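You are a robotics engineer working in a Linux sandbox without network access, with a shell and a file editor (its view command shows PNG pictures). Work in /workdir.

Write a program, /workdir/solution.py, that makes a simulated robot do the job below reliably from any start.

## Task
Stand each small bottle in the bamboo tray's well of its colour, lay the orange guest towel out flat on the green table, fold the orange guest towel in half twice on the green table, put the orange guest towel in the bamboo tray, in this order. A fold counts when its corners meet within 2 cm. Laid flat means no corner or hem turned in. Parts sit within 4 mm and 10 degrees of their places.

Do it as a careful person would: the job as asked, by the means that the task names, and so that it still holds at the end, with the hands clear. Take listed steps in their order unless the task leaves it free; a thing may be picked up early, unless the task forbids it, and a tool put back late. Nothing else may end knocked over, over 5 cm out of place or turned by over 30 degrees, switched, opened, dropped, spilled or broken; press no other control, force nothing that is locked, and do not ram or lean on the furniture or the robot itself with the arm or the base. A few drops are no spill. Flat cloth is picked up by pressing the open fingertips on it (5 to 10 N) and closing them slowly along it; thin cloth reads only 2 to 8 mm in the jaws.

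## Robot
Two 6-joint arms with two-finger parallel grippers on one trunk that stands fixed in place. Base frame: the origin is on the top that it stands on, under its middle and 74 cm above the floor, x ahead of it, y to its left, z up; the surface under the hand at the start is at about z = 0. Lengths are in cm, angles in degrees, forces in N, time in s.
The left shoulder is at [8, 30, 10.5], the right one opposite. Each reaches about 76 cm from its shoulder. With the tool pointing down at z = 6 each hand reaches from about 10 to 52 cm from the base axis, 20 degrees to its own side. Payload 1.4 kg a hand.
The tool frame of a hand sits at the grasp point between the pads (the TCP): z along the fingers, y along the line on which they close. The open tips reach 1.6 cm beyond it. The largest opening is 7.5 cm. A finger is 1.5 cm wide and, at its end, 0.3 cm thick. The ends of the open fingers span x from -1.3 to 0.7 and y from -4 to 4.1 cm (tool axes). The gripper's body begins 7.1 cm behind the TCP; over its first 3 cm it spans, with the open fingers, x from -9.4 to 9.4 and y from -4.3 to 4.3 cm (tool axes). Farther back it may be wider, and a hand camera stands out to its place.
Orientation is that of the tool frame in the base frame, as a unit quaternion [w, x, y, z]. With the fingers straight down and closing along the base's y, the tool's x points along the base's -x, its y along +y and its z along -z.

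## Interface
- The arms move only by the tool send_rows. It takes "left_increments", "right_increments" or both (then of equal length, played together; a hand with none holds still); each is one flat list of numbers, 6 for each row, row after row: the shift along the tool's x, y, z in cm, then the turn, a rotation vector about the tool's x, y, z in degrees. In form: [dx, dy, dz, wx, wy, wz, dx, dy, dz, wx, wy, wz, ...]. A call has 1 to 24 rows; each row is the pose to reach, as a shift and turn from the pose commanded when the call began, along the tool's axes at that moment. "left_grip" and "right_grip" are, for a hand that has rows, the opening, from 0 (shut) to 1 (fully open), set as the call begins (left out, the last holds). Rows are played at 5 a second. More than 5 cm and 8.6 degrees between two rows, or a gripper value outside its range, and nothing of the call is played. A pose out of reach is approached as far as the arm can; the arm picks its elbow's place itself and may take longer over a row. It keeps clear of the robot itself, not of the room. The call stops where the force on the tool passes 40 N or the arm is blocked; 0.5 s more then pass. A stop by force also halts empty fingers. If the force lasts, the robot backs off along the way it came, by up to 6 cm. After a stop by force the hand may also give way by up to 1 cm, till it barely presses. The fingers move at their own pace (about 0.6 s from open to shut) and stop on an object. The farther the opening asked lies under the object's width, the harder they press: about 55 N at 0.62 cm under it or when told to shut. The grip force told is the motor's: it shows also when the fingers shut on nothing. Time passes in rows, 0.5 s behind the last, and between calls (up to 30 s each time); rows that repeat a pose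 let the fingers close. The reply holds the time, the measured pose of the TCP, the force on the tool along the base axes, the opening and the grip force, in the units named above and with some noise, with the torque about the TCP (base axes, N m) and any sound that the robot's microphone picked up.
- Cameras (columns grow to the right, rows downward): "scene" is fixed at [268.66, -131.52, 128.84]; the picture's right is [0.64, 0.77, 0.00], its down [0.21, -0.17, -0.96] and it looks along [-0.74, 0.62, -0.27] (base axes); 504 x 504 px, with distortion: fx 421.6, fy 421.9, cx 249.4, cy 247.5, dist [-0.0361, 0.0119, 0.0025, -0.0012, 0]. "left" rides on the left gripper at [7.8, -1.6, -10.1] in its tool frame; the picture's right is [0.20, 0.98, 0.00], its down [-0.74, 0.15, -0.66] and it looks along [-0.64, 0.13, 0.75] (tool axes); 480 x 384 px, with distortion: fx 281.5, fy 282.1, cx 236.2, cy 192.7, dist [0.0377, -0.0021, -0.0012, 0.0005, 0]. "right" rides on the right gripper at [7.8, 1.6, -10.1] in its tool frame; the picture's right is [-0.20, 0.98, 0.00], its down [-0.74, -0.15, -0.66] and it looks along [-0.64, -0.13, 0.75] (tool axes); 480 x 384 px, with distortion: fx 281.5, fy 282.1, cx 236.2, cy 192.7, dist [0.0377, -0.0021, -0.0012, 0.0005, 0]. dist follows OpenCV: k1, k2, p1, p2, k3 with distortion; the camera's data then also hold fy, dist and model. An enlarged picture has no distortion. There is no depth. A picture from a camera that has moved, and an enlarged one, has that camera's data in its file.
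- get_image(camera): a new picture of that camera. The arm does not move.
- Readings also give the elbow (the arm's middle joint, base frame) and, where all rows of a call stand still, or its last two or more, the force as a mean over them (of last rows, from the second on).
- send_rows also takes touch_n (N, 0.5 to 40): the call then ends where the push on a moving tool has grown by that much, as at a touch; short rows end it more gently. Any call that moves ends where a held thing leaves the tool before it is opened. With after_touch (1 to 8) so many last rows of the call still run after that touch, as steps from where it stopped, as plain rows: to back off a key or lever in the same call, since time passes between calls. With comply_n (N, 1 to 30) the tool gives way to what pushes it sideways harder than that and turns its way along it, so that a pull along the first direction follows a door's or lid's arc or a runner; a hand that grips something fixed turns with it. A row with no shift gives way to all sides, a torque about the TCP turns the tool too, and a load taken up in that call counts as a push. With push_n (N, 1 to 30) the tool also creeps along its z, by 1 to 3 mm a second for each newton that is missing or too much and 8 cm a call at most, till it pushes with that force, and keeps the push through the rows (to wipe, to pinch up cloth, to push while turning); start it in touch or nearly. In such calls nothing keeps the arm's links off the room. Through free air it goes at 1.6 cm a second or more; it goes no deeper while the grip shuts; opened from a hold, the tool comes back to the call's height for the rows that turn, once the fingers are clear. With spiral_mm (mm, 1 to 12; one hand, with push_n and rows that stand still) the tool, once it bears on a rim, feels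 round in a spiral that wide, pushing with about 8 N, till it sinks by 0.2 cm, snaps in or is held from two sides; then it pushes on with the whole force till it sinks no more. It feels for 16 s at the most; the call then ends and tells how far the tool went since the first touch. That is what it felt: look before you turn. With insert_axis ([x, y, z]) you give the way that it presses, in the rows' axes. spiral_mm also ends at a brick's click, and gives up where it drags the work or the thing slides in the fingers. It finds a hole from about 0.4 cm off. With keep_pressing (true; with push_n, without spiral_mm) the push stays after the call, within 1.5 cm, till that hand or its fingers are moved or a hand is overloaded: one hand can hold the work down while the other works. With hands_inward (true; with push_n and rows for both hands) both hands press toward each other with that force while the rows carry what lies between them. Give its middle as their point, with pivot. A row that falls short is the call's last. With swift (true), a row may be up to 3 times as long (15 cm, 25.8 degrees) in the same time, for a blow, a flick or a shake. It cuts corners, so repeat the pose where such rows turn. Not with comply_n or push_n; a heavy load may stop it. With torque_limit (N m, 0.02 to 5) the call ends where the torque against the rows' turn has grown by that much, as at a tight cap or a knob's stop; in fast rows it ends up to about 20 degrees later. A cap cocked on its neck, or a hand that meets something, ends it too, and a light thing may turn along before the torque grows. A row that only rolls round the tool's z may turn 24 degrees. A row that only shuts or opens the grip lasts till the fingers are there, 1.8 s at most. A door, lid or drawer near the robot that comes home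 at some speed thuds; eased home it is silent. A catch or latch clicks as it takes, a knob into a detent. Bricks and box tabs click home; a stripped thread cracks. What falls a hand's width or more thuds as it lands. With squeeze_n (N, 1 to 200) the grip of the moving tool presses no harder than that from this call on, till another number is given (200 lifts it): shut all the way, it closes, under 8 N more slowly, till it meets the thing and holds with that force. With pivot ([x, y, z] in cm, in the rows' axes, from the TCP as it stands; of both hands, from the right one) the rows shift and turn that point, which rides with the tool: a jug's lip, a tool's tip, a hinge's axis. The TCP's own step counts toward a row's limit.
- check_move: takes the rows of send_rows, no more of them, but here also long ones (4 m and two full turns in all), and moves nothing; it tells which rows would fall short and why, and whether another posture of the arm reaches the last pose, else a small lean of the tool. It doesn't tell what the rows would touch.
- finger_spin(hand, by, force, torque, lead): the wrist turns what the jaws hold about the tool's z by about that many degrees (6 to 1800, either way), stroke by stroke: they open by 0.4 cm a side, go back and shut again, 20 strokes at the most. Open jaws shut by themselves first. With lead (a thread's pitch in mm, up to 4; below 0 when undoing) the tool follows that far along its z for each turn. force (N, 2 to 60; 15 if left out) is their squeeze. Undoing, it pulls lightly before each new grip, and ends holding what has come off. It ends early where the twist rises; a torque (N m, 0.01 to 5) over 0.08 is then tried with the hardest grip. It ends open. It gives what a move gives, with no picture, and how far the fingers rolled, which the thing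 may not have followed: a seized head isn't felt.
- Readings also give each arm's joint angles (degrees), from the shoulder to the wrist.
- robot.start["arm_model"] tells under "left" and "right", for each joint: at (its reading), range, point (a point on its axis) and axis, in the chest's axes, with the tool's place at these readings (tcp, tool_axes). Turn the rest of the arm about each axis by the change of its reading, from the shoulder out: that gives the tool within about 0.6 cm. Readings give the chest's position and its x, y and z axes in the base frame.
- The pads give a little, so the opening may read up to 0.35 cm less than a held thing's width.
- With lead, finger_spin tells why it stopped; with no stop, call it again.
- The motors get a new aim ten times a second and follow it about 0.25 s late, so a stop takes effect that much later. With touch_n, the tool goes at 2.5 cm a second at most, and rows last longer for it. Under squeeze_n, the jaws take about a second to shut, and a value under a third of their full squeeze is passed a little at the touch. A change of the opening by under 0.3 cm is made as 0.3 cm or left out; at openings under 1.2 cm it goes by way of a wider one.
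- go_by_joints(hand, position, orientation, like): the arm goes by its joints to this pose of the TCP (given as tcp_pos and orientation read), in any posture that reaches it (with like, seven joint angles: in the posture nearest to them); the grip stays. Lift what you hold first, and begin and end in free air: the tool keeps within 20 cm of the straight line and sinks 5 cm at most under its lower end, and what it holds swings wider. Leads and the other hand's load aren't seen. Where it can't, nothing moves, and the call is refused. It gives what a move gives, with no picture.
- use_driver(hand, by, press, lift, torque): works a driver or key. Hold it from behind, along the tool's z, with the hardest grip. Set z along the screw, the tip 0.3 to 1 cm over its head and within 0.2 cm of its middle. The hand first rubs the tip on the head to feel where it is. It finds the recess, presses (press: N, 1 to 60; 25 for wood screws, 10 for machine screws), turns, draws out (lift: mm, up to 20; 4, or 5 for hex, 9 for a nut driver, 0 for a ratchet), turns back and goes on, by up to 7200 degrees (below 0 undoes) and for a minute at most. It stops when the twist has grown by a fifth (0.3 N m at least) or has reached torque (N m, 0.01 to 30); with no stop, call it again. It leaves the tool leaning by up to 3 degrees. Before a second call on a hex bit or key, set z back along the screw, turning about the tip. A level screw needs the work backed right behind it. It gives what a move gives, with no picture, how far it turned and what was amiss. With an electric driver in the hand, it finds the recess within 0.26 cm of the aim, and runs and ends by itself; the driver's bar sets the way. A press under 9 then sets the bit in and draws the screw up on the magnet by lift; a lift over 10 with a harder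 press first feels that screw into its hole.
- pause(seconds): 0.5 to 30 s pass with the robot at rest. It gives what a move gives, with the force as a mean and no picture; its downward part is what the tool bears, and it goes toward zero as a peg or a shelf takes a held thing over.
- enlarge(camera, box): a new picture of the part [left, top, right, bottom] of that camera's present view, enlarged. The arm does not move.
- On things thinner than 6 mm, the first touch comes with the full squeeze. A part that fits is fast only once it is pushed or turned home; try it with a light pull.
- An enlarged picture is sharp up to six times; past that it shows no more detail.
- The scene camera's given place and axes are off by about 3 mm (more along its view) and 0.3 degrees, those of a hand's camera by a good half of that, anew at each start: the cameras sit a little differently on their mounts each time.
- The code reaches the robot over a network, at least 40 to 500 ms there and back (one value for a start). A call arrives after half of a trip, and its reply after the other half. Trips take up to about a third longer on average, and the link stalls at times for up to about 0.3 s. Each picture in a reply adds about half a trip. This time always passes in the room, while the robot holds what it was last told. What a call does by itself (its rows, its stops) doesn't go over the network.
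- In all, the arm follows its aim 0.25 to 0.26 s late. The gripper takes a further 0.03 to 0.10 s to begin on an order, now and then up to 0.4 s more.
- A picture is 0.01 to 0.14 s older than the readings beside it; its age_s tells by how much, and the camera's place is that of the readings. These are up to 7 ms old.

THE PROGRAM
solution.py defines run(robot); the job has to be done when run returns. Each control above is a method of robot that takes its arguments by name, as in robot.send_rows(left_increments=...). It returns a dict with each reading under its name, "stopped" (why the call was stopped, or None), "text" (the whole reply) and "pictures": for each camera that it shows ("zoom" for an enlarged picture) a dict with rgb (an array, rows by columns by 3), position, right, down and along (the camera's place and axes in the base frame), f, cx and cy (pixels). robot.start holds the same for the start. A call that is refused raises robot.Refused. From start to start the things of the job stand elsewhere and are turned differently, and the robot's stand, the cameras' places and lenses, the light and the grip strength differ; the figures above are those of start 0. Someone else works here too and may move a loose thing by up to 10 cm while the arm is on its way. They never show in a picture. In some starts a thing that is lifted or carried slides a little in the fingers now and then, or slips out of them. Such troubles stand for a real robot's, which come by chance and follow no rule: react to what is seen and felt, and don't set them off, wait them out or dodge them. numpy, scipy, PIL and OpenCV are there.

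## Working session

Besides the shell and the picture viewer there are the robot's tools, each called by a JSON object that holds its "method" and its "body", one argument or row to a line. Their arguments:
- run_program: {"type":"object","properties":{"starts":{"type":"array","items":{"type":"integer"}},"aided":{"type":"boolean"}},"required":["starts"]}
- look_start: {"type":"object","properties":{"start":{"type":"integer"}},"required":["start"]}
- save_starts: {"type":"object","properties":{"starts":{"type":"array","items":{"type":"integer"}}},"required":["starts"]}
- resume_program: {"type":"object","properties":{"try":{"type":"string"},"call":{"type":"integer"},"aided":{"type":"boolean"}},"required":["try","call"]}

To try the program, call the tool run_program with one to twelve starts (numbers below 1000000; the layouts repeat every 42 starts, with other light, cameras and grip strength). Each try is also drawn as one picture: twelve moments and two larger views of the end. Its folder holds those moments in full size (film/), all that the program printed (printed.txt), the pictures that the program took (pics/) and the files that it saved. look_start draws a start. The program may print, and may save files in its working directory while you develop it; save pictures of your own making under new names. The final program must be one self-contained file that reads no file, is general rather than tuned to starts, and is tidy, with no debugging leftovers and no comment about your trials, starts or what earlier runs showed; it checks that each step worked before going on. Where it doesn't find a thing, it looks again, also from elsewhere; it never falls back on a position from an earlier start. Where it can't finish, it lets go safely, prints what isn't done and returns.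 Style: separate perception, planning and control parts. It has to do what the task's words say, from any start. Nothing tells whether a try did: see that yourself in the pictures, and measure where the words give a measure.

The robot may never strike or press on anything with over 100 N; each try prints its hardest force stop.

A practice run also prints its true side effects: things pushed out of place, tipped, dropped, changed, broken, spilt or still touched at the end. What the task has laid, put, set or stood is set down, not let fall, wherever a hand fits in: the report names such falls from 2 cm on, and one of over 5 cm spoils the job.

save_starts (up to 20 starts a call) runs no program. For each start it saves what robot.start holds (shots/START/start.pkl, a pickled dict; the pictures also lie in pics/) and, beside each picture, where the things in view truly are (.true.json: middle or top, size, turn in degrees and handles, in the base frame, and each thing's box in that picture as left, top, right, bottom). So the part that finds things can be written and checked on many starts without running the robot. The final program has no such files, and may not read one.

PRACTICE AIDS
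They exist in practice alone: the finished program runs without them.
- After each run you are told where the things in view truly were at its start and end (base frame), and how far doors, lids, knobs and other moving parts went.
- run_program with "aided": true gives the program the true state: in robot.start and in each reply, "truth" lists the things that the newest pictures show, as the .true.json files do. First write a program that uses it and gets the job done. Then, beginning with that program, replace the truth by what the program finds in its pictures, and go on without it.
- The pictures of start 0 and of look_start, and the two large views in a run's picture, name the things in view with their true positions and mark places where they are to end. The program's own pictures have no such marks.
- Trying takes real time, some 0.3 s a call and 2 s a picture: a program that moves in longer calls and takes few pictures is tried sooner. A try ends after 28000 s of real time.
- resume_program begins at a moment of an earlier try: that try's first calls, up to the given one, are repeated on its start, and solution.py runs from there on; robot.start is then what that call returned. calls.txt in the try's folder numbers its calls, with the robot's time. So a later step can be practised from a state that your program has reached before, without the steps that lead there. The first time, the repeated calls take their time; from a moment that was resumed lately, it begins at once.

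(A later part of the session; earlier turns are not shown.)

```bash
cd /workdir; cat src/34_plan_towel.py src/24_outline.py
```

```text
PINCH_OPENING, PINCH_PUSH, PINCH_OUTSIDE, PINCH_INSET = 3.6, 7.0, 0.7, 1.5
SPREAD_ROUNDS = 10
CLOTH_HOVER, HANG_HEIGHT, WIDEST_SPAN, FOLD_NEAREST = 11.0, 43.0, 33.0, 20.0


def plan_site(arms, table):
    """The place for the flat towel, its length pointing away from the robot: bare, and in both hands' reach."""
    centres = np.mgrid[28:44:0.5, -32:32:0.5].reshape(2, -1).T
    rim = evenly_spaced(np.array([[1, 1], [1, -1], [-1, -1], [-1, 1], [1, 1]]) * [TOWEL_LENGTH / 2, TOWEL_WIDTH / 2], 100)
    found = []
    for yaw in range(-30, 31, 3):
        frame = Site(np.zeros(2), yaw)
        room = table.room(centres[:, None] + frame.point(*rim.T)[:, :2]).min(axis=1)
        costs = 6 * np.maximum(1.5 - room, 0) + 1.5 * np.maximum(3.5 - room, 0) + abs(yaw) / 12
        for arm in arms:
            far, near = (centres + frame.point(end * (TOWEL_LENGTH / 2 - 1), arm.side * 12)[:2] for end in (1, -1))
            costs += np.maximum(norm(far - arm.base[:2]) - 50, 0) ** 2 / 20 + np.maximum(16 - norm(near - arm.base[:2]), 0) ** 2 / 3
            costs += np.maximum(19 - norm(near), 0) ** 2 / 3
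        found.append((costs.min(), Site(centres[costs.argmin()], yaw)))
    return min(found, key=lambda entry: entry[0])[1]


def pair_cost(first, second):
    """How unlike the two ends of the towel's short edge two corners of the outline are."""
    chord = second.tip - first.tip
    askew = sum(np.degrees(np.arccos(min((corner.edges @ unit(sign * chord)).max(), 1))) for corner, sign in ((first, 1), (second, -1)))
    spare = TOWEL_WIDTH - norm(chord)
    return first.doubt + second.doubt + min(askew / 25, 3) + max(spare, 0) / 4 + np.clip(-2 * (spare + 1.5), 0, 6)


def slanted_axes(yaw, slant):
    """Tool orientation whose camera looks toward yaw, with the fingers tipped by a plane vector of degrees."""
    return from_rotvec(at_height(-across(slant), 0)) @ tool_axes(yaw)


def yaw_and_slant(axes):
    slant = unit(axes[:2, 2]) * np.degrees(np.arccos(np.clip(-axes[2, 2], -1, 1)))
    return np.array([heading(-(slanted_axes(0, -slant) @ FINGERS_DOWN @ axes)[:, 0]), *slant])


def fingertips(place, axes):
    return place + TIP_REACH * axes[..., 2]


@dataclass
class Pinch:
    """A pinch across an edge of the cloth: one fingertip on the table just outside `point`, the other on the cloth."""
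    point: np.ndarray
    inward: np.ndarray
    layers: int = 1

    @property
    def opening(self):
        return PINCH_OPENING + 0.5 * (self.layers - 1)

    @property
    def flap(self):
        """How far beyond the fingertips the edge comes to lie when it is let go."""
        return self.opening - PINCH_OUTSIDE - 0.85

    def pose(self, yaw, lean):
        """The tool's pose; it tips toward the cloth by as much as the cloth is thick."""
        rise = 0.4 * self.layers - 0.2
        tipped = from_rotvec(at_height(-across(self.inward) * np.degrees(rise / self.opening), 0))
        axes = tipped @ tool_axes(yaw, lean)
        middle = self.point + self.inward * (self.opening / 2 - PINCH_OUTSIDE) - 0.3 * direction(yaw)
        return at_height(middle, rise / 2) - TIP_REACH * axes[..., 2], axes


def corner_pinches(corner, wanted):
    """The ways to pinch a corner, each with a cost for closing along another direction than the wanted one."""
    middle = unit(corner.edges.sum(axis=0))
    half = np.degrees(np.arccos(middle @ corner.edges[0]))
    for turned in np.linspace(-1, 1, 5) * min(half, 90 - half):
        inward = direction(heading(middle) + turned)
        point = corner.tip + PINCH_INSET * np.sqrt(2) * (middle - inward * (middle @ inward))
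        yield Pinch(point, inward), np.degrees(np.arccos(min(abs(inward @ wanted), 1))) / 4


def hovering(arm, joints):
    place, axes = arm.pose(joints)
    return arm.reach(at_height(place, CLOTH_HOVER), axes)


def plan_pinches(arms, choices, clearances):
    """For each hand, one of its (pinch, cost) choices and a posture for it, clear of the other hand; and the cost."""
    yaws, leans = np.mgrid[-90:91:180, -12:37:4].reshape(2, -1)
    options = {}
    for hand, pinches in choices.items():
        rated = []
        for pinch, extra in pinches:
            joints, costs = rated_postures(arms[hand], *pinch.pose(heading(pinch.inward) + yaws, leans), clearances[hand])
            rated += zip(costs + extra + np.abs(leans) / 5, itertools.repeat(pinch), joints)
        options[hand] = sorted(rated, key=lambda option: option[0])[:60]
    costs = sum(np.ix_(*([option[0] for option in options[hand]] for hand in options)))
    if len(options) == 2:
        postures = {hand: np.array([option[2] for option in options[hand]]) for hand in options}
        for stage in (postures, {hand: hovering(arms[hand], joints) for hand, joints in postures.items()}):
            first, second = (arms[hand].all_spheres(joints, PINCH_OPENING)[:, 7:] for hand, joints in stage.items())
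            gaps = sphere_gap(first[:, None], second) - 1.0
            costs = np.where(gaps < 0.1, np.inf, costs + 5 * np.maximum(2 - gaps, 0))
    if costs.min() == np.inf:
        return None, np.inf
    best = np.unravel_index(costs.argmin(), costs.shape)
    return {hand: options[hand][index][1:] for hand, index in zip(options, best)}, costs.min()


def plan_carrying(arms, starts, tips, yaws, gaps):
    """Joint paths that take the fingertips of one or both hands through points (step, hand, xyz).

    The hands stay as upright, and as near their yaws (step, hand), as their joints and the gaps allow.
    Each hand's yaw and slant are sought as seen from its shoulder, where they change least.
    """
    bearings = heading(tips - [arm.base for arm in arms])
    first = np.array([yaw_and_slant(turn(2, -bearing) @ arm.pose(joints)[1]) for arm, joints, bearing in zip(arms, starts, bearings[0])])
    firmness = np.interp(tips[..., 2:], [4, 16], [1 / 8, 1 / 30])
    steps = norm(np.diff(tips, axis=0)).max(axis=1) + 0.3
    smoothing = np.kron(np.diff(np.eye(len(tips)), axis=0) / (3 * np.sqrt(steps))[:, None], np.eye(first.size))

    def postures(angles):
        axes = turn(2, bearings) @ slanted_axes(angles[..., 0], angles[..., 1:])
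        places = tips - TIP_REACH * axes[..., 2]
        return np.stack([arm.solve(places[..., i, :], axes[..., i, :, :]) for i, arm in enumerate(arms)], -2)

    def strains(angles):
        joints = postures(angles)
        awry = np.concatenate([wrap(angles[..., :1] + (bearings - yaws)[..., None]), angles[..., 1:]], -1) * firmness
        beyond = np.maximum(7 - np.minimum(joints - JOINT_LOW, JOINT_HIGH - joints), 0)
        close = 4 * np.maximum(1.5 - gaps(joints), 0)[..., None]
        return np.concatenate([awry, beyond, close], -1).reshape(angles.shape[:-2] + (-1,))

    def unpacked(values):
        return np.concatenate([first.ravel(), values]).reshape(tips.shape)

    def misfits(values):
        return np.concatenate([strains(unpacked(values)).ravel(), smoothing @ unpacked(values).ravel()])

    def slopes(values):
        nudges = 0.2 * np.eye(first.size).reshape(-1, 1, *first.shape)
        changes = (strains(unpacked(values) + nudges) - strains(unpacked(values) - nudges)) / 0.4
        return np.vstack([block_diag(*changes.transpose(1, 2, 0)), smoothing])[:, first.size:]

    guesses = np.tile(first * [1, 0, 0], (40, len(tips), 1, 1))
    guesses[..., 1] = 3.0 * np.arange(40)[:, None, None]
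    upright = np.minimum(Arm.joint_margin(postures(guesses)), 5).argmax(axis=0)
    guess = np.take_along_axis(guesses, upright[None, ..., None], 0)[0]
    best = least_squares(misfits, guess[1:].ravel(), slopes, ftol=1e-3, max_nfev=60)
    return postures(unpacked(best.x))


FINE_STEP = 0.2
FINE_CELLS = MAP_ORIGIN + np.moveaxis(np.indices((375, 841)), 0, -1) * FINE_STEP


@dataclass
class Corner:
    """A corner of the outline: its edges' directions, how far they run straight, and how unlike the cloth's own it is."""
    tip: np.ndarray
    edges: np.ndarray
    runs: np.ndarray
    doubt: float


@dataclass
class Sheet(Site):
    """A rectangle of cloth: its size along and across its heading, and its corners by (end, side), each 1 or -1."""
    size: np.ndarray
    corners: dict
    raggedness: float

    def measures(self, length, width, tolerance):
        """Is it a neat rectangle of this size?"""
        tips = np.array([corner.tip for corner in self.corners.values()]).reshape(2, 2, 2)
        errors = np.concatenate([norm(tips[0] - tips[1]) - length, norm(tips[:, 0] - tips[:, 1]) - width])
        return np.abs(errors).max() < tolerance and self.raggedness < tolerance


def fit_line(points):
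    """A point on the line, its direction from the first point to the last, and the points' scatter."""
    middle = points.mean(axis=0)
    _, spreads, axes = np.linalg.svd(points - middle, full_matrices=False)
    return middle, axes[0] * np.sign(axes[0] @ (points[-1] - points[0])), spreads[1] / np.sqrt(len(points))


def straight_run(points):
    """How far a line of points stays near its chord."""
    offsets = points - points[0]
    for end in range(len(points) - 1, 0, -2):
        if np.abs(offsets[:end] @ across(unit(offsets[end]))).max() < 0.5 + end * FINE_STEP / 40:
            return norm(offsets[end])
    return 0.0


class Outline:
    """The towel's shape from above: what some view shows as cloth and none as the table or the tray."""

    def __init__(self, views, table, layers=1):
        self.views, self.layers = views, layers
        levels = [at_height(FINE_CELLS, TOWEL_THICKNESS * (layer - 0.5)) for layer in {1, min(layers, 2)}]
        cloth = np.max([view.sample(view.mask("towel"), levels[0]) for view in views], axis=0) > 0.5
        ground = np.max([view.sample(view.mask("ground") + view.mask("bamboo"), cells) for view in views for cells in levels], axis=0) > 0.5
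        self.mask = ndimage.binary_fill_holes(largest_part(opened(cloth & ~ground & (table.inside(FINE_CELLS) > -2), 1)))
        self.area = self.mask.sum() * FINE_STEP ** 2
        if self.area < 40:
            raise Setback("the towel is not to be seen")
        self.outside = distance_from(self.mask, FINE_STEP)
        self.from_ground = distance_from(ground, FINE_STEP)
        border = max(cv2.findContours(self.mask.astype(np.uint8), cv2.RETR_EXTERNAL, cv2.CHAIN_APPROX_NONE)[0], key=len)
        border = ndimage.gaussian_filter1d(MAP_ORIGIN + border[:, 0, ::-1] * FINE_STEP, 1.0, axis=0, mode="wrap")
        self.border = evenly_spaced(border, int(norm(np.diff(border, axis=0)).sum() / FINE_STEP))
        self.corners = sorted(self.find_corners(), key=lambda corner: corner.doubt)

    def find_corners(self, span=15):
        before, after = np.roll(self.border, span, axis=0), np.roll(self.border, -span, axis=0)
        pointedness = (unit(before - self.border) * unit(after - self.border)).sum(axis=1)
        peaks = pointedness == ndimage.maximum_filter1d(pointedness, span + 2, mode="wrap")
        for index in np.flatnonzero(peaks & (pointedness > -0.72) & (self.outside((before + after) / 2) < 0)):
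            sides = [self.border[(index + sign * np.arange(260)) % len(self.border)] for sign in (-1, 1)]
            middles, edges, scatters = map(np.array, zip(*(fit_line(side[4:22]) for side in sides)))
            apex = middles[0] + edges[0] * np.linalg.lstsq(edges.T, middles[1] - middles[0], rcond=None)[0][0]
            bluntness = norm(apex - self.border[index])
            unseen = np.mean([self.from_ground(side[:22]) > 0.7 for side in sides])
            doubt = abs(np.degrees(np.arcsin(edges[0] @ edges[1]))) / 12 + max(bluntness - 0.3, 0) / 0.3 + scatters.sum() / 0.15 + 4 * unseen
            yield Corner(apex if bluntness < 0.7 else self.border[index], edges, np.array([straight_run(side) for side in sides]), doubt)

    def sheet(self, yaw):
        """The rectangle that fits the outline, headed within 45 degrees of a yaw."""
        centre, _, tilt = cv2.minAreaRect(self.border.astype(np.float32))
        frame = Site(np.array(centre), yaw + wrap(4 * (tilt - yaw)) / 4)
        corners = {}
        for key in itertools.product((1, -1), repeat=2):
            furthest = self.border[(frame.local(self.border) @ key).argmax()]
            edges = -np.array(key)[:, None] * direction(frame.yaw + np.array([0, 90]))
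            corners[key] = min(self.corners + [Corner(furthest, edges, np.zeros(2), 9.0)],
                               key=lambda corner: 5 * norm(corner.tip - furthest) + corner.doubt)
        tips = np.array([corner.tip for corner in corners.values()])
        along, sideways = np.transpose(list(corners)) @ tips / 2
        polygon = tips[[0, 1, 3, 2]].astype(np.float32)
        raggedness = max(abs(cv2.pointPolygonTest(polygon, point, True)) for point in self.border[::3].tolist())
        return Sheet(tips.mean(axis=0), heading(along - across(sideways)), norm(np.array([along, sideways])), corners, raggedness)

    def shift_to(self, later, point, guess, reach):
        """How far the border round a point has moved in a later outline."""
        points = self.border[norm(self.border - point[:2]) < 4.0][::2]
        shifts = plane_grid(guess, reach, FINE_STEP / 2, 0).reshape(-1, 3)[:, :2]
        moved = shifts[:, None] + points
        misfits = np.minimum(np.abs(later.outside(moved)) + np.maximum(later.from_ground(moved) - 0.8, 0), 1).mean(axis=1)
        best = (misfits + 0.15 * norm(shifts - guess) / reach).argmin()
        if not misfits[best] < 0.55:
            raise Setback("the towel is not where it was")
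        return shifts[best]
```

```bash
cd /workdir; cat src/10_geometry.py
```

```text
"""Stands the bottles in their wells, spreads the towel, folds it twice and puts it in the tray.

Lengths are in cm, angles in degrees, forces in N. The parts are: geometry, perception,
planning, control and the job itself.
"""
import itertools
from dataclasses import dataclass
from typing import Callable

import cv2
import numpy as np
from scipy import ndimage
from scipy.linalg import block_diag
from scipy.optimize import least_squares
from scipy.sparse import csr_matrix
from scipy.sparse.csgraph import dijkstra
from scipy.spatial.transform import Rotation

HANDS = ("left", "right")
SIDE = {"left": 1, "right": -1}
OTHER = {"left": "right", "right": "left"}
UP = np.array([0.0, 0.0, 1.0])

BOTTLE_RADIUS, BOTTLE_HEIGHT, CAP_RADIUS = 1.4, 7.8, 1.1
LABEL_FOOT, LABEL_TOP = 2.6, 4.45
GREY_TRAY_FLOOR = 0.4
TRAY_LENGTH, TRAY_WIDTH, TRAY_TOP, TRAY_FLOOR = 33.6, 21.0, 2.6, 0.6
WELL_RADIUS, RING_RADIUS, WELL_PITCH, WELL_ROW_OFFSET = 1.52, 2.0, 4.1, 14.0
BED_OFFSET = 2.7
TOWEL_WIDTH, TOWEL_LENGTH, TOWEL_THICKNESS = 27.6, 43.5, 0.6


class Setback(Exception):
    """A step did not work out; the caller may look again and retry."""


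# ======================================================================================
# Geometry: rotations, the arms' kinematics and clearances
# ======================================================================================

FINGERS_DOWN = np.diag([-1.0, 1.0, -1.0])
JOINT_LOW = np.array([-148.0, -88.0, 35.0, -88.0, -88.0, -118.0])
JOINT_HIGH = np.array([148.0, 118.0, 175.0, 88.0, 88.0, 118.0])
HOME = np.array([0.0, 24.9, 72.7, 82.3, 0.0, 0.0])
JOINT_SOFTNESS = np.array([0.0, 0.07, 0.06, 0.2, 0.3, 0.0])
ERROR_SPREAD = np.array([0.7, 0.6, 0.6, 3, 2, 4] + [0.12] * 3 + [0.2] * 3 + [0.2] * 3 + [0.4])
SHOULDER_OFFSET, UPPER_ARM, WRIST_DROP = 2.0, 26.4, 7.4
FOREARM = np.array([24.5, 0.0, 6.0])
WRIST_TO_TCP = np.array([-4.4, 0.0, -16.62])
TIP_REACH, FULL_OPENING = 1.6, 7.5


def turn(axis, degrees):
    """Rotation matrices about the x, y or z axis (0, 1, 2) for any array of angles."""
    angle = np.radians(degrees)
    i, j = (axis + 1) % 3, (axis + 2) % 3
    matrix = np.zeros(np.shape(angle) + (3, 3))
    matrix[..., axis, axis] = 1
    matrix[..., i, i] = matrix[..., j, j] = np.cos(angle)
    matrix[..., j, i] = np.sin(angle)
    matrix[..., i, j] = -np.sin(angle)
    return matrix


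def to_rotvec(matrix):
    return Rotation.from_matrix(matrix).as_rotvec(degrees=True)


def from_rotvec(degrees):
    return Rotation.from_rotvec(np.reshape(degrees, (-1, 3)), degrees=True).as_matrix().reshape(np.shape(degrees) + (3,))


def norm(vectors):
    return np.linalg.norm(vectors, axis=-1)


def unit(vectors):
    return vectors / np.maximum(norm(vectors), 1e-9)[..., None]


def heading(vector):
    return np.degrees(np.arctan2(vector[..., 1], vector[..., 0]))


def direction(degrees):
    return np.stack([np.cos(np.radians(degrees)), np.sin(np.radians(degrees))], -1)


def across(vector):
    """The plane vector turned a quarter turn to the left."""
    return np.stack([-vector[..., 1], vector[..., 0]], -1)


def wrap(degrees):
    return (degrees + 180) % 360 - 180


def at_height(points, z):
    points = np.asarray(points, float)[..., :2]
    return np.concatenate([points, np.broadcast_to(z, points.shape[:-1])[..., None]], -1)


def resampled(path, count):
    marks = np.linspace(0, len(path) - 1, count)
    return np.column_stack([np.interp(marks, np.arange(len(path)), values) for values in np.transpose(path)])


def evenly_spaced(line, count):
    lengths = np.concatenate([[0], np.cumsum(norm(np.diff(line, axis=0)) + 1e-9)])
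    return np.column_stack([np.interp(np.linspace(0, lengths[-1], count), lengths, values) for values in line.T])


def tool_axes(yaw, lean=0.0):
    """Tool orientation with level jaws; the camera looks, and the fingers lean, toward yaw."""
    return turn(2, yaw) @ turn(1, -np.asarray(lean, float)) @ FINGERS_DOWN


def tool_reading(readings, hand):
    w, x, y, z = readings[hand + "_orientation"]
    return np.array(readings[hand + "_tcp_pos"], float), Rotation.from_quat([x, y, z, w]).as_matrix()


def picture_axes(picture):
    left, _, right = np.linalg.svd(np.column_stack([picture["right"], picture["down"], picture["along"]]))
    return left @ right


@dataclass
class Site:
    """A place on the table with a heading."""
    centre: np.ndarray
    yaw: float

    def point(self, ahead, left, z=0.0):
        along = direction(self.yaw)
        return at_height(self.centre + np.multiply.outer(ahead, along) + np.multiply.outer(left, across(along)), z)

    def local(self, points):
        along = direction(self.yaw)
        return (points[..., :2] - self.centre) @ np.column_stack([along, across(along)])


@dataclass
class Block:
    """An upright obstacle on the table, given by its height and the level distance from it."""
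    height: float
    side_distance: Callable

    def distance(self, points):
        beside, above = self.side_distance(points), points[..., 2] - self.height
        return np.hypot(np.maximum(beside, 0), np.maximum(above, 0)) + np.minimum(np.maximum(beside, above), 0)

    def without(self, other, margin):
        """This block, less what lies within a margin of another."""
        return Block(self.height, lambda points: np.maximum(self.side_distance(points), margin - other.side_distance(points)))


@dataclass
class Bottle:
    """The middle of a bottle's foot and its axis: in the base frame, or in that of the hand that holds it."""
    foot: np.ndarray
    axis: np.ndarray

    def point(self, height):
        return self.foot + np.multiply.outer(height, self.axis)

    @property
    def cap(self):
        return self.point(BOTTLE_HEIGHT)

    @property
    def stands(self):
        return self.axis[2] > 0.95

    def block(self):
        spine = self.point(np.linspace(0, BOTTLE_HEIGHT, 1 if self.stands else 7))[:, :2]
        height = self.cap[2] if self.stands else max(self.foot[2], self.cap[2]) + BOTTLE_RADIUS
        return Block(height, lambda points: norm(points[..., None, :2] - spine).min(axis=-1) - BOTTLE_RADIUS)


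def bottle_under(cap):
    return Bottle(cap - BOTTLE_HEIGHT * UP, UP)


MAST = np.array([[0, 0, 1, 7.0]] + [[-0.16 * z, 0, z, 4.0] for z in range(6, 60, 5)] + [[-9, 0, 63, 7.0]])


def sphere_gap(first, second):
    """Least gap between two sets of spheres (x, y, z, radius), for each leading index."""
    first, second = first[..., :, None, :], second[..., None, :, :]
    return (norm(first[..., :3] - second[..., :3]) - first[..., 3] - second[..., 3]).min(axis=(-2, -1))


class Arm:
    """One arm's kinematics. Joints: swing, shoulder, elbow, wrist pitch, wrist lean, roll.

    The true angles differ from the motors' readings by offsets and by a sag under gravity, which
    the readings make up for in the home posture only, and the camera sits a little off its
    stated place. The calibration estimates these errors.
    """

    def __init__(self, hand, start):
        self.hand = hand
        self.side = SIDE[hand]
        self.base = np.array([6.0, 30.0 * self.side, 10.5])
        self.set_errors(np.zeros(len(ERROR_SPREAD)))
        place, axes = tool_reading(start, hand)
        picture = start["pictures"][hand]
        self.camera_place = (picture["position"] - place) @ axes
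        self.camera_axes = axes.T @ picture_axes(picture)

    def set_errors(self, errors):
        """Takes the errors in units of ERROR_SPREAD."""
        self.errors = errors
        self.offsets, shift, self.mount_shift, self.mount_turn, sag = np.split(errors * ERROR_SPREAD, [6, 9, 12, 15])
        self.softness = JOINT_SOFTNESS * (1 + sag)
        self.shift = shift + self.read_pose(HOME)[0] - self.read_pose(HOME + self.deflection(HOME))[0]

    def deflection(self, joints):
        """True angles less readings."""
        upper, fore, hand = np.moveaxis(np.radians(np.cumsum(joints[..., 1:4], -1) - [0, 90, 180]), -1, 0)
        wrist = -1.5 * np.sin(hand)
        elbow = wrist + 5.3 * np.cos(fore) + 1.5 * np.sin(fore)
        lean = -0.7 * np.sin(np.radians(joints[..., 4])) * np.cos(hand)
        torques = np.stack([0 * hand, elbow + 8.8 * np.sin(upper), elbow, wrist, lean, 0 * hand], -1)
        return self.offsets + self.softness * torques

    def true_links(self, joints):
        return [(place + self.shift, axes) for place, axes in self.links(joints + self.deflection(joints))]

    def links(self, angles):
        """Places and orientations along the arm, from the shoulder to the TCP."""
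        angles = np.asarray(angles, float)
        swing = turn(2, angles[..., 0])
        upper = swing @ turn(1, angles[..., 1])
        fore = upper @ turn(1, angles[..., 2] - 90)
        wrist = fore @ turn(1, angles[..., 3] - 90)
        hand = wrist @ turn(0, angles[..., 4]) @ turn(2, angles[..., 5])
        shoulder = self.base + SHOULDER_OFFSET * swing[..., 0]
        elbow = shoulder + UPPER_ARM * upper[..., 2]
        pitch = elbow + fore @ FOREARM
        centre = pitch - WRIST_DROP * wrist[..., 2]
        return [(shoulder, upper), (elbow, fore), (centre, wrist), (centre + hand @ WRIST_TO_TCP, hand @ FINGERS_DOWN)]

    def read_pose(self, joints):
        """The TCP's pose as the robot reckons it."""
        return self.links(joints)[-1]

    def pose(self, joints):
        """The TCP's true pose at these joint readings."""
        return self.true_links(joints)[-1]

    def camera(self, joints):
        place, axes = self.pose(joints)
        return (place + axes @ (self.camera_place + self.mount_shift),
                axes @ from_rotvec(self.mount_turn) @ self.camera_axes)

    def picture_joints(self, picture):
        axes = picture_axes(picture) @ self.camera_axes.T
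        return self.read_joints(picture["position"] - axes @ self.camera_place, axes)

    def read_joints(self, place, axes):
        """Inverse of read_pose; out of reach, the elbow comes out beyond its range."""
        hand = axes @ FINGERS_DOWN
        centre = place - hand @ WRIST_TO_TCP - self.base
        swing = heading(centre)
        local = turn(2, -swing) @ hand
        pitch = np.arctan2(local[..., 0, 2], local[..., 2, 2])
        lean = -np.arcsin(np.clip(local[..., 1, 2], -1, 1))
        roll = np.arctan2(local[..., 1, 0], local[..., 1, 1])
        out = norm(centre[..., :2]) - SHOULDER_OFFSET + WRIST_DROP * np.sin(pitch)
        up = centre[..., 2] + WRIST_DROP * np.cos(pitch)
        fore = norm(FOREARM)
        cosine = (out ** 2 + up ** 2 - UPPER_ARM ** 2 - fore ** 2) / (2 * UPPER_ARM * fore)
        bend = np.arccos(np.clip(cosine, -1, 1))
        shoulder = np.arctan2(out, up) - np.arctan2(fore * np.sin(bend), UPPER_ARM + fore * np.cos(bend))
        elbow = bend + np.arctan2(FOREARM[2], FOREARM[0]) - np.maximum(cosine - 1, 0)
        rest = np.stack([shoulder, elbow, pitch + np.pi - shoulder - elbow, lean, roll], -1)
        return np.concatenate([swing[..., None], np.degrees(rest)], -1)

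    def solve(self, place, axes):
        """Joint readings at which the TCP truly has this pose."""
        angles = self.read_joints(place - self.shift, axes)
        return angles - self.deflection(angles - self.offsets)

    def reach(self, place, axes):
        """Like solve, but the fingers lean away from the shoulder as far as the joints need."""
        place = np.asarray(place, float)
        outward = turn(2, heading(place - self.base))
        leans = turn(1, -np.arange(0.0, 120.0)).reshape((-1,) + (1,) * (place.ndim - 1) + (3, 3))
        joints = self.solve(place, outward @ leans @ np.swapaxes(outward, -1, -2) @ axes)
        least = np.minimum(self.joint_margin(joints), 2).argmax(axis=0)
        return np.take_along_axis(joints, least[None, ..., None], 0)[0]

    @staticmethod
    def joint_margin(joints):
        return np.minimum(joints - JOINT_LOW, JOINT_HIGH - joints).min(axis=-1)

    def spheres(self, joints, opening=FULL_OPENING, load=()):
        """Spheres covering the arm's links, its wrist and its hand with a load (tool frame)."""
        shoulder, elbow, wrist, tool = self.true_links(joints)
        jaw = opening / 2
        fingers = [[x, sign * (jaw + y), z, radius] for sign in (-1, 1) for x, y, z, radius in (
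            (-0.2, 0.1, 1.0, 0.6), (-0.6, 0.4, -0.8, 1.0), (-1.4, 0.7, -3.2, 1.8),
            (-4.6, 0.3, -4.6, 1.6), (-8.0, 0.0, -5.4, 1.5))]
        body = [[-4.4, 0, -9.0, 4.8], [-4.4, 0, -13.0, 3.3], [3.0, -self.side, -11.0, 1.0], [*self.camera_place, 2.2]]

        def carried(frame, local):
            local = np.array(local, float)
            centres = frame[0][..., None, :] + local[:, :3] @ np.swapaxes(frame[1], -1, -2)
            return at_radius(centres, local[:, 3])

        post = carried(shoulder, [[0, 0, z, radius] for z, radius in ((0, 4.3), (5, 3.5), (10, 3.5), (15, 3.5), (20, 4.5), (26, 6.0))])
        foot = np.array([[0, 0, 4.0, 5.4], [0, 6.5, 0, 5.6], [0, -6.5, 0, 5.6]]) + [*self.base[:2], 0, 0]
        foot = np.broadcast_to(foot, post.shape[:-2] + foot.shape)
        fore = carried(elbow, [[x, 0, 6, 3.5] for x in (0, 6, 12, 18)] + [[*FOREARM, 4.0]])
        motors = carried(wrist, [[0, 0, 1.5, 3.8], [6.5, 0, 0, 3.9]])
        return np.concatenate([foot, post, fore], -2), motors, carried(tool, fingers + body + list(load))

    def all_spheres(self, joints, opening=FULL_OPENING):
        return np.concatenate(self.spheres(joints, opening), -2)

    def clearance(self, joints, blocks=(), neighbour=None, opening=FULL_OPENING, load=(), floor=0.0):
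        """Least gap to the arm itself, the mast, the other arm's spheres, blocks and a floor."""
        links, motors, hand = self.spheres(joints, opening, load)
        front = np.concatenate([motors, hand], -2)
        moving = np.concatenate([links[..., 5:, :], front], -2)
        gaps = [sphere_gap(hand, links), sphere_gap(motors, links[..., :9, :]), sphere_gap(moving, MAST),
                (front[..., 2] - front[..., 3]).min(-1) - floor,
                ((self.links(joints)[2][0] - self.base)[..., :2] * direction(joints[..., 0])).sum(-1) - 4]
        if neighbour is not None:
            gaps.append(sphere_gap(moving, neighbour) - 1.0)
        gaps += [(block.distance(front) - front[..., 3]).min(-1) for block in blocks]
        return np.min(gaps, axis=0)


def at_radius(centres, radii):
    return np.concatenate([centres, np.broadcast_to(radii, centres.shape[:-1])[..., None]], -1)
```

```bash
cd /workdir; cat src/40_control.py src/45_skills.py src/30_planning.py src/22_map.py
```

```text
# ======================================================================================
# Control: paths played as rows, touching, gripping
# ======================================================================================

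ROW_TURN, ROWS_PER_CALL = 7.2, 24
FAST, SLOW = 4.0, 1.5


class Motion:
    """Drives the arms in true poses, through their calibrated models."""

    def __init__(self, robot):
        self.robot = robot
        self.readings = robot.start
        self.arms = {hand: Arm(hand, robot.start) for hand in HANDS}

    def joints(self, hand):
        return self.arms[hand].read_joints(*tool_reading(self.readings, hand))

    def pose(self, hand):
        return self.arms[hand].pose(self.joints(hand))

    def width(self, hand):
        return self.readings[hand + "_width"]

    def force(self, hand):
        return np.array(self.readings.get(hand + "_mean force") or self.readings[hand + "_wrist_force"])

    def play(self, rows, grips=None, **options):
        """Plays up to 24 rows of joints a hand, from where the hands are; False if it was stopped."""
        for hand, joints in rows.items():
            origin, frame = tool_reading(self.readings, hand)
            places, axes = self.arms[hand].read_pose(joints)
            steps = np.hstack([(places - origin) @ frame, to_rotvec(frame.T @ axes)])
            options[hand + "_increments"] = steps.ravel().tolist()
        for hand, opening in (grips or {}).items():
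            options[hand + "_grip"] = float(np.clip(opening / FULL_OPENING, 0, 1))
        try:
            self.readings = self.robot.send_rows(**options)
        except self.robot.Refused as refusal:
            raise Setback(f"a move was refused: {refusal}") from None
        return not self.readings["stopped"]

    def follow(self, paths, pace=FAST, grips=None, **options):
        """Follows finely sampled joint paths together, at `pace` cm a row at most."""
        paths = {hand: resampled(path, 6 * len(path)) for hand, path in paths.items()}
        efforts = []
        for hand, path in paths.items():
            places, axes = self.arms[hand].read_pose(path)
            turns = norm(to_rotvec(np.swapaxes(axes[:-1], -1, -2) @ axes[1:]))
            efforts.append(np.maximum(norm(np.diff(places, axis=0)) / pace, turns / ROW_TURN))
        progress = np.concatenate([[0], np.cumsum(np.max(efforts, axis=0) + 1e-9)])
        calls = int(np.ceil(progress[-1] / (ROWS_PER_CALL - 2)))
        count = int(np.ceil(progress[-1] / calls)) + 2
        speeds = np.minimum(np.minimum(np.arange(1, count + 1), np.arange(count, 0, -1)), 3)
        for call in range(calls):
            marks = (call + np.cumsum(speeds) / speeds.sum()) * progress[-1] / calls
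            rows = {}
            for hand, path in paths.items():
                rows[hand] = np.column_stack([np.interp(marks, progress, joint) for joint in path.T])
                rows[hand] += np.linspace(1, 0, count + 1)[1:, None] ** 2 * (self.joints(hand) - [
                    np.interp(call * progress[-1] / calls, progress, joint) for joint in path.T])
            if not self.play(rows, grips, **options):
                return False
            if any(norm(self.pose(hand)[0] - self.arms[hand].pose(joints[-1])[0]) > 3.5 for hand, joints in rows.items()):
                return False
        return True

    def line(self, hand, waypoints):
        """The joint path straight through (place, axes) waypoints; axes of None are kept."""
        place, axes = self.pose(hand)
        share = np.linspace(0, 1, 25)[1:, None]
        places, frames = [place[None]], [axes[None]]
        for goal, goal_axes in waypoints:
            goal_axes = axes if goal_axes is None else goal_axes
            places.append(place + share * (goal - place))
            frames.append(axes @ from_rotvec(share * to_rotvec(axes.T @ goal_axes)))
            place, axes = goal, goal_axes
        return self.arms[hand].reach(np.concatenate(places), np.concatenate(frames))

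    def glide(self, waypoints, pace=FAST, grips=None, **options):
        return self.follow({hand: self.line(hand, way) for hand, way in waypoints.items()}, pace, grips, **options)

    def shift(self, shifts, pace=SLOW, grips=None, **options):
        return self.glide({hand: [(self.pose(hand)[0] + by, None)] for hand, by in shifts.items()},
                          pace, grips, **options)

    def hold_still(self, hands, rows=3, grips=None, **options):
        return self.play({hand: np.tile(self.joints(hand), (rows, 1)) for hand in hands}, grips, **options)

    def set_jaws(self, grips, rows=3, **options):
        return self.hold_still(grips, rows, grips, **options)

    def settle(self, hand, place, axes, within=0.07):
        """Creeps up on a pose until the readings agree with it or something resists; gives the miss."""
        for _ in range(4):
            if norm(self.pose(hand)[0] - place) < within or norm(self.force(hand)) > 7:
                break
            self.glide({hand: [(place, axes)]}, SLOW)
        return norm(self.pose(hand)[0] - place)


class Skills(Motion):
    """Moves that need a plan: travelling, looking, reaching down."""

    def __init__(self, robot):
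        super().__init__(robot)
        self.cameras = {hand: Camera(self.arms[hand], robot.start["pictures"][hand]) for hand in HANDS}
        self.random = np.random.default_rng(0)

    def body(self, hand):
        return self.arms[hand].all_spheres(self.joints(hand), self.width(hand))

    def clearance(self, hand, floor=TRAVEL_FLOOR, **more):
        neighbour = self.body(OTHER[hand])
        return lambda joints: self.arms[hand].clearance(joints, neighbour=neighbour, floor=floor, **more)

    def rise(self, hand, height=HOVER):
        place = self.pose(hand)[0]
        if place[2] < height - 1:
            self.glide({hand: [(at_height(place, height), None)]})

    def travel(self, hand, goal, opening=None):
        """Takes an empty hand over everything on the table to a posture."""
        self.rise(hand)
        path = plan_travel(self.joints(hand), goal, self.clearance(hand), self.random)
        moved = self.follow({hand: path}, grips=None if opening is None else {hand: opening})
        if not moved or joint_distance(self.joints(hand), goal) > 15:
            raise Setback(f"the {hand} arm was stopped on its way")

    def park(self, hand):
        """Draws an arm back to its own side."""
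        try:
            self.travel(hand, parked(hand), FULL_OPENING)
        except Setback:
            self.unfold(hand)
            self.travel(hand, parked(hand), FULL_OPENING)

    def unfold(self, hand):
        """Frees an arm that has come too close to the robot: up, and away from its shoulder."""
        arm, joints = self.arms[hand], self.joints(hand)
        tries = joints + self.random.normal(size=(300, 6)) * 12
        tries = tries[(arm.joint_margin(tries) > 2) & (arm.pose(tries)[0][:, 2] > self.pose(hand)[0][2])]
        gaps = self.clearance(hand, 0.0)(np.linspace(joints, tries, 5)[1:]).sum(axis=0)
        if len(tries):
            self.follow({hand: np.linspace(joints, tries[gaps.argmax()], 12)}, SLOW)

    def snap(self, hand):
        return View(self.cameras[hand], self.robot.get_image(camera=hand)["pictures"][hand])

    def view_from(self, hand, joints):
        self.travel(hand, joints, FULL_OPENING)
        self.hold_still([hand], 1)
        return self.snap(hand)

    def viewpoints(self, hand, targets, distances, steepness):
        """Postures to look from, with what each shows of the targets and how finely."""
        arm = self.arms[hand]
        joints = view_candidates(arm, targets, distances, steepness, self.clearance(hand), self.random)
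        shown = visibility(self.cameras[hand], joints, targets, hiding=self.body(OTHER[hand]))
        return joints, shown, sharpness(arm, joints, targets)

# ======================================================================================
# Planning: where to look from and how to get there
# ======================================================================================

TRAVEL_FLOOR, TRAVEL_GAP, HOVER = 9.0, 2.0, 13.0
PARKED = np.array([0.0, -5.0, 95.0, 80.0, 0.0, 0.0])
LOADED_SHOULDER = -25.0
JOINT_COST = np.array([1.5, 1.5, 1.2, 1.0, 1.0, 0.7])


def nearest_hand(place):
    return "left" if place[1] > 0 else "right"


def parked(hand):
    return PARKED + [25 * SIDE[hand], 0, 0, 0, 0, 0]


def joint_distance(first, second):
    return norm((first - second) * JOINT_COST)


def plan_travel(start, goal, clearance, random):
    """A joint path that keeps clear; near its ends the gap may be as small as it is there."""
    ends = np.array([start, goal])
    end_gaps = clearance(ends)

    def is_clear(joints):
        needed = np.minimum((end_gaps - 0.3 + 0.03 * joint_distance(joints[:, None], ends)).min(axis=1), TRAVEL_GAP)
        return clearance(joints) >= needed

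    share = random.uniform(size=(400, 2, 1))
    nodes = start + share[:, 0] * (goal - start)
    nodes[:, 1:4] += share[:, 1] * (PARKED - nodes)[:, 1:4]
    nodes = np.clip(nodes + random.normal(size=(400, 6)) * np.linspace(2, 40, 400)[:, None], JOINT_LOW + 3, JOINT_HIGH - 3)
    nodes = np.vstack([ends, nodes[is_clear(nodes)][::2]])
    costs = joint_distance(nodes[:, None], nodes) + 5
    for _ in range(1500):
        previous = dijkstra(costs, indices=1, return_predecessors=True)[1]
        if previous[0] < 0:
            break
        route = [0]
        while route[-1] != 1:
            route.append(previous[route[-1]])
        legs = [np.linspace(nodes[a], nodes[b], 3 + int(costs[a, b] / 4)) for a, b in zip(route, route[1:])]
        blocked = [(a, b) for a, b, leg in zip(route, route[1:], legs) if not is_clear(leg).all()]
        if not blocked:
            return np.vstack(legs)
        for a, b in blocked:
            costs[a, b] = costs[b, a] = np.inf
    raise Setback("no clear way for the arm")


def view_candidates(arm, targets, distances, steepness, clearance, random, count=30000):
    """Postures that aim the camera at the targets from above, at least `steepness` degrees steep."""
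    targets = np.atleast_2d(targets)
    low, high = random.uniform(size=(2, count, 1)) ** 2 * 0.5
    aims = targets.mean(axis=0) + (low + high) * (targets[random.integers(len(targets), size=count)] - targets.mean(axis=0))
    slants = np.degrees(np.arccos(random.uniform(np.sin(np.radians(steepness)), 1, count)))
    sight = turn(2, random.uniform(0, 360, count)) @ turn(1, 180 - slants) @ turn(2, random.uniform(0, 360, count))
    places = aims - sight[..., 2] * random.uniform(*distances, (count, 1))
    cameras = sight @ turn(1, random.uniform(-25, 25, count)) @ turn(0, random.uniform(-26, 12, count))
    axes = cameras @ arm.camera_axes.T
    joints = arm.solve(places - axes @ arm.camera_place, axes)
    joints = joints[(arm.joint_margin(joints) > 5) & (joints[:, 1] > LOADED_SHOULDER)][:2500]
    return joints[clearance(joints) > TRAVEL_GAP][:900]


def visibility(camera, joints, targets, opening=FULL_OPENING, hiding=None):
    """For each posture and target: is it inside the picture, with no finger or sphere before it?"""
    arm = camera.arm
    places, axes = arm.camera(joints)
    pixels = camera.project((places[:, None], axes), targets)
    shown = ((pixels > 14) & (pixels < [PICTURE_SIZE[0] - 14, 285])).all(axis=-1)
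    spheres = arm.spheres(joints, opening)[2][:, :10]
    if hiding is not None:
        spheres = np.concatenate([spheres, np.broadcast_to(hiding, (len(joints),) + hiding.shape)], axis=1)
    rays, centres = targets - places[:, None], spheres[..., :3] - places[:, None]
    along = unit(rays) @ np.swapaxes(centres, 1, 2)
    hidden = (norm(centres)[:, None] ** 2 - along ** 2 < (spheres[:, None, :, 3] + 0.25) ** 2) & (along > 0)
    return shown & ~(hidden & (along < norm(rays)[..., None])).any(axis=-1)


def sharpness(arm, joints, targets):
    """For each posture and target, how finely the table shows there; 1 is straight down from 30 cm."""
    rays = arm.camera(joints)[0][:, None] - targets
    return 30 * rays[..., 2] / norm(rays) ** 2


def diverse(joints, count, start):
    """Postures that differ from each other as much as possible, in a short order."""
    chosen = [int(joint_distance(joints, start).argmin())]
    while len(chosen) < min(count, len(joints)):
        chosen.append(int(norm((joints[:, None] - joints[chosen]) / joints.std(axis=0)).min(axis=1).argmax()))
    tour = [chosen.pop(0)]
    while chosen:
        tour.append(chosen.pop(int(joint_distance(joints[chosen], joints[tour[-1]]).argmin())))
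    return joints[tour]


MAP_STEP, MAP_ORIGIN = 0.5, np.array([-6.0, -84.0])
MAP_CELLS = at_height(MAP_ORIGIN + np.moveaxis(np.indices((150, 345)), 0, -1) * MAP_STEP, 0)


def round_kernel(radius):
    return cv2.getStructuringElement(cv2.MORPH_ELLIPSE, (2 * radius + 1, 2 * radius + 1))


def closed(mask, radius):
    return cv2.morphologyEx(mask.astype(np.uint8), cv2.MORPH_CLOSE, round_kernel(radius)) > 0


def opened(mask, radius):
    return cv2.morphologyEx(mask.astype(np.uint8), cv2.MORPH_OPEN, round_kernel(radius)) > 0


def largest_part(mask):
    labels, count = ndimage.label(mask)
    return labels == 1 + np.bincount(labels.ravel())[1:].argmax() if count else mask


def distance_from(mask, step=MAP_STEP):
    """A function that gives the level distance of points from the marked cells; negative inside."""
    field = np.full(mask.shape, 99.0)
    if mask.any():
        field = (ndimage.distance_transform_edt(~mask) - ndimage.distance_transform_edt(mask) + mask - 0.5) * step

    def lookup(points):
        cells = (np.asarray(points)[..., :2] - MAP_ORIGIN) / step
        return ndimage.map_coordinates(field, cells.reshape(-1, 2).T, order=1, mode="nearest").reshape(cells.shape[:-1])

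    return lookup


class TableMap:
    """The table from above: what is bare, what the towel covers and where other things stand."""

    def __init__(self, views):
        bare = np.zeros(MAP_CELLS.shape[:2], bool)
        towel, bamboo = np.zeros((2,) + bare.shape)
        for view in views:
            rays = view.pose[0] - MAP_CELLS
            steep = rays[..., 2] / norm(rays) > 0.45
            bare |= steep & (view.sample(view.mask("table"), MAP_CELLS) > 0.9)
            towel += steep * view.sample(view.mask("towel"), MAP_CELLS)
            bamboo += steep * view.sample(view.mask("bamboo"), MAP_CELLS)
        self.towel = largest_part(opened((towel > 0.5 + bamboo) & ~bare, 2))
        free = closed(opened(closed(bare | self.towel, 2), 4), 2)
        top = np.zeros(free.shape, np.uint8)
        cv2.fillConvexPoly(top, cv2.convexHull(cv2.findNonZero(free.astype(np.uint8))), 1)
        self.room = distance_from(~free)
        self.inside = distance_from(top == 0)
        self.clutter = Block(TRAY_TOP, distance_from(opened((top > 0) & ~free, 2)))
        self.heap = Block(7.0, distance_from(self.towel))


class Tray:
    """The bamboo tray, placed by its row of wells; `along` points from the wells to the bed."""

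    def __init__(self, wells, views):
        self.wells = dict(wells)
        places = np.array(list(wells.values()))[:, :2]
        middle = places.mean(axis=0)
        sides = np.outer([1, -1], across(np.linalg.svd(places - middle)[2][0]))
        probes = at_height(middle + sides[:, None] * np.arange(5, 25)[:, None], TRAY_FLOOR)
        self.along = sides[sum(view.sample(view.mask("bamboo"), probes).sum(axis=1) for view in views).argmax()]
        self.centre = middle + WELL_ROW_OFFSET * self.along
        self.bed = self.centre + BED_OFFSET * self.along
        self.block = Block(TRAY_TOP, self.side_distance)

    def local(self, points):
        return (points[..., :2] - self.centre) @ np.column_stack([self.along, across(self.along)])

    def side_distance(self, points):
        beyond = np.abs(self.local(points)) - [TRAY_LENGTH / 2, TRAY_WIDTH / 2]
        return norm(np.maximum(beyond, 0)) + np.minimum(beyond.max(axis=-1), 0)


def looks_bare(view, spot):
    points = plane_grid(spot, 2.5, 0.5, 0)
    return view.sample(view.mask("towel") + view.mask("bamboo") / 5, points).mean() < 0.08


def fit_plane_move(pairs):
    """The turn and shift on which most (before, after) pairs of points agree, as a function, or None."""
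    def fitted(before, after):
        before, after = before @ [1, 1j], after @ [1, 1j]
        twist = np.exp(1j * np.angle(np.sum((after - after.mean()) * np.conj(before - before.mean()))))

        def move(points):
            moved = (points[..., :2] @ [1, 1j] - before.mean()) * twist + after.mean()
            return np.stack([moved.real, moved.imag], -1)

        return move

    votes = [norm(fitted(*np.stack(two, 1))(pairs[:, 0]) - pairs[:, 1]) < 0.5
             for two in itertools.combinations(pairs, 2) if norm(two[0][0] - two[1][0]) > 6]
    agreed = pairs[max(votes, key=np.sum, default=np.zeros(len(pairs), bool))]
    return fitted(agreed[:, 0], agreed[:, 1]) if len(agreed) > 3 else None
```

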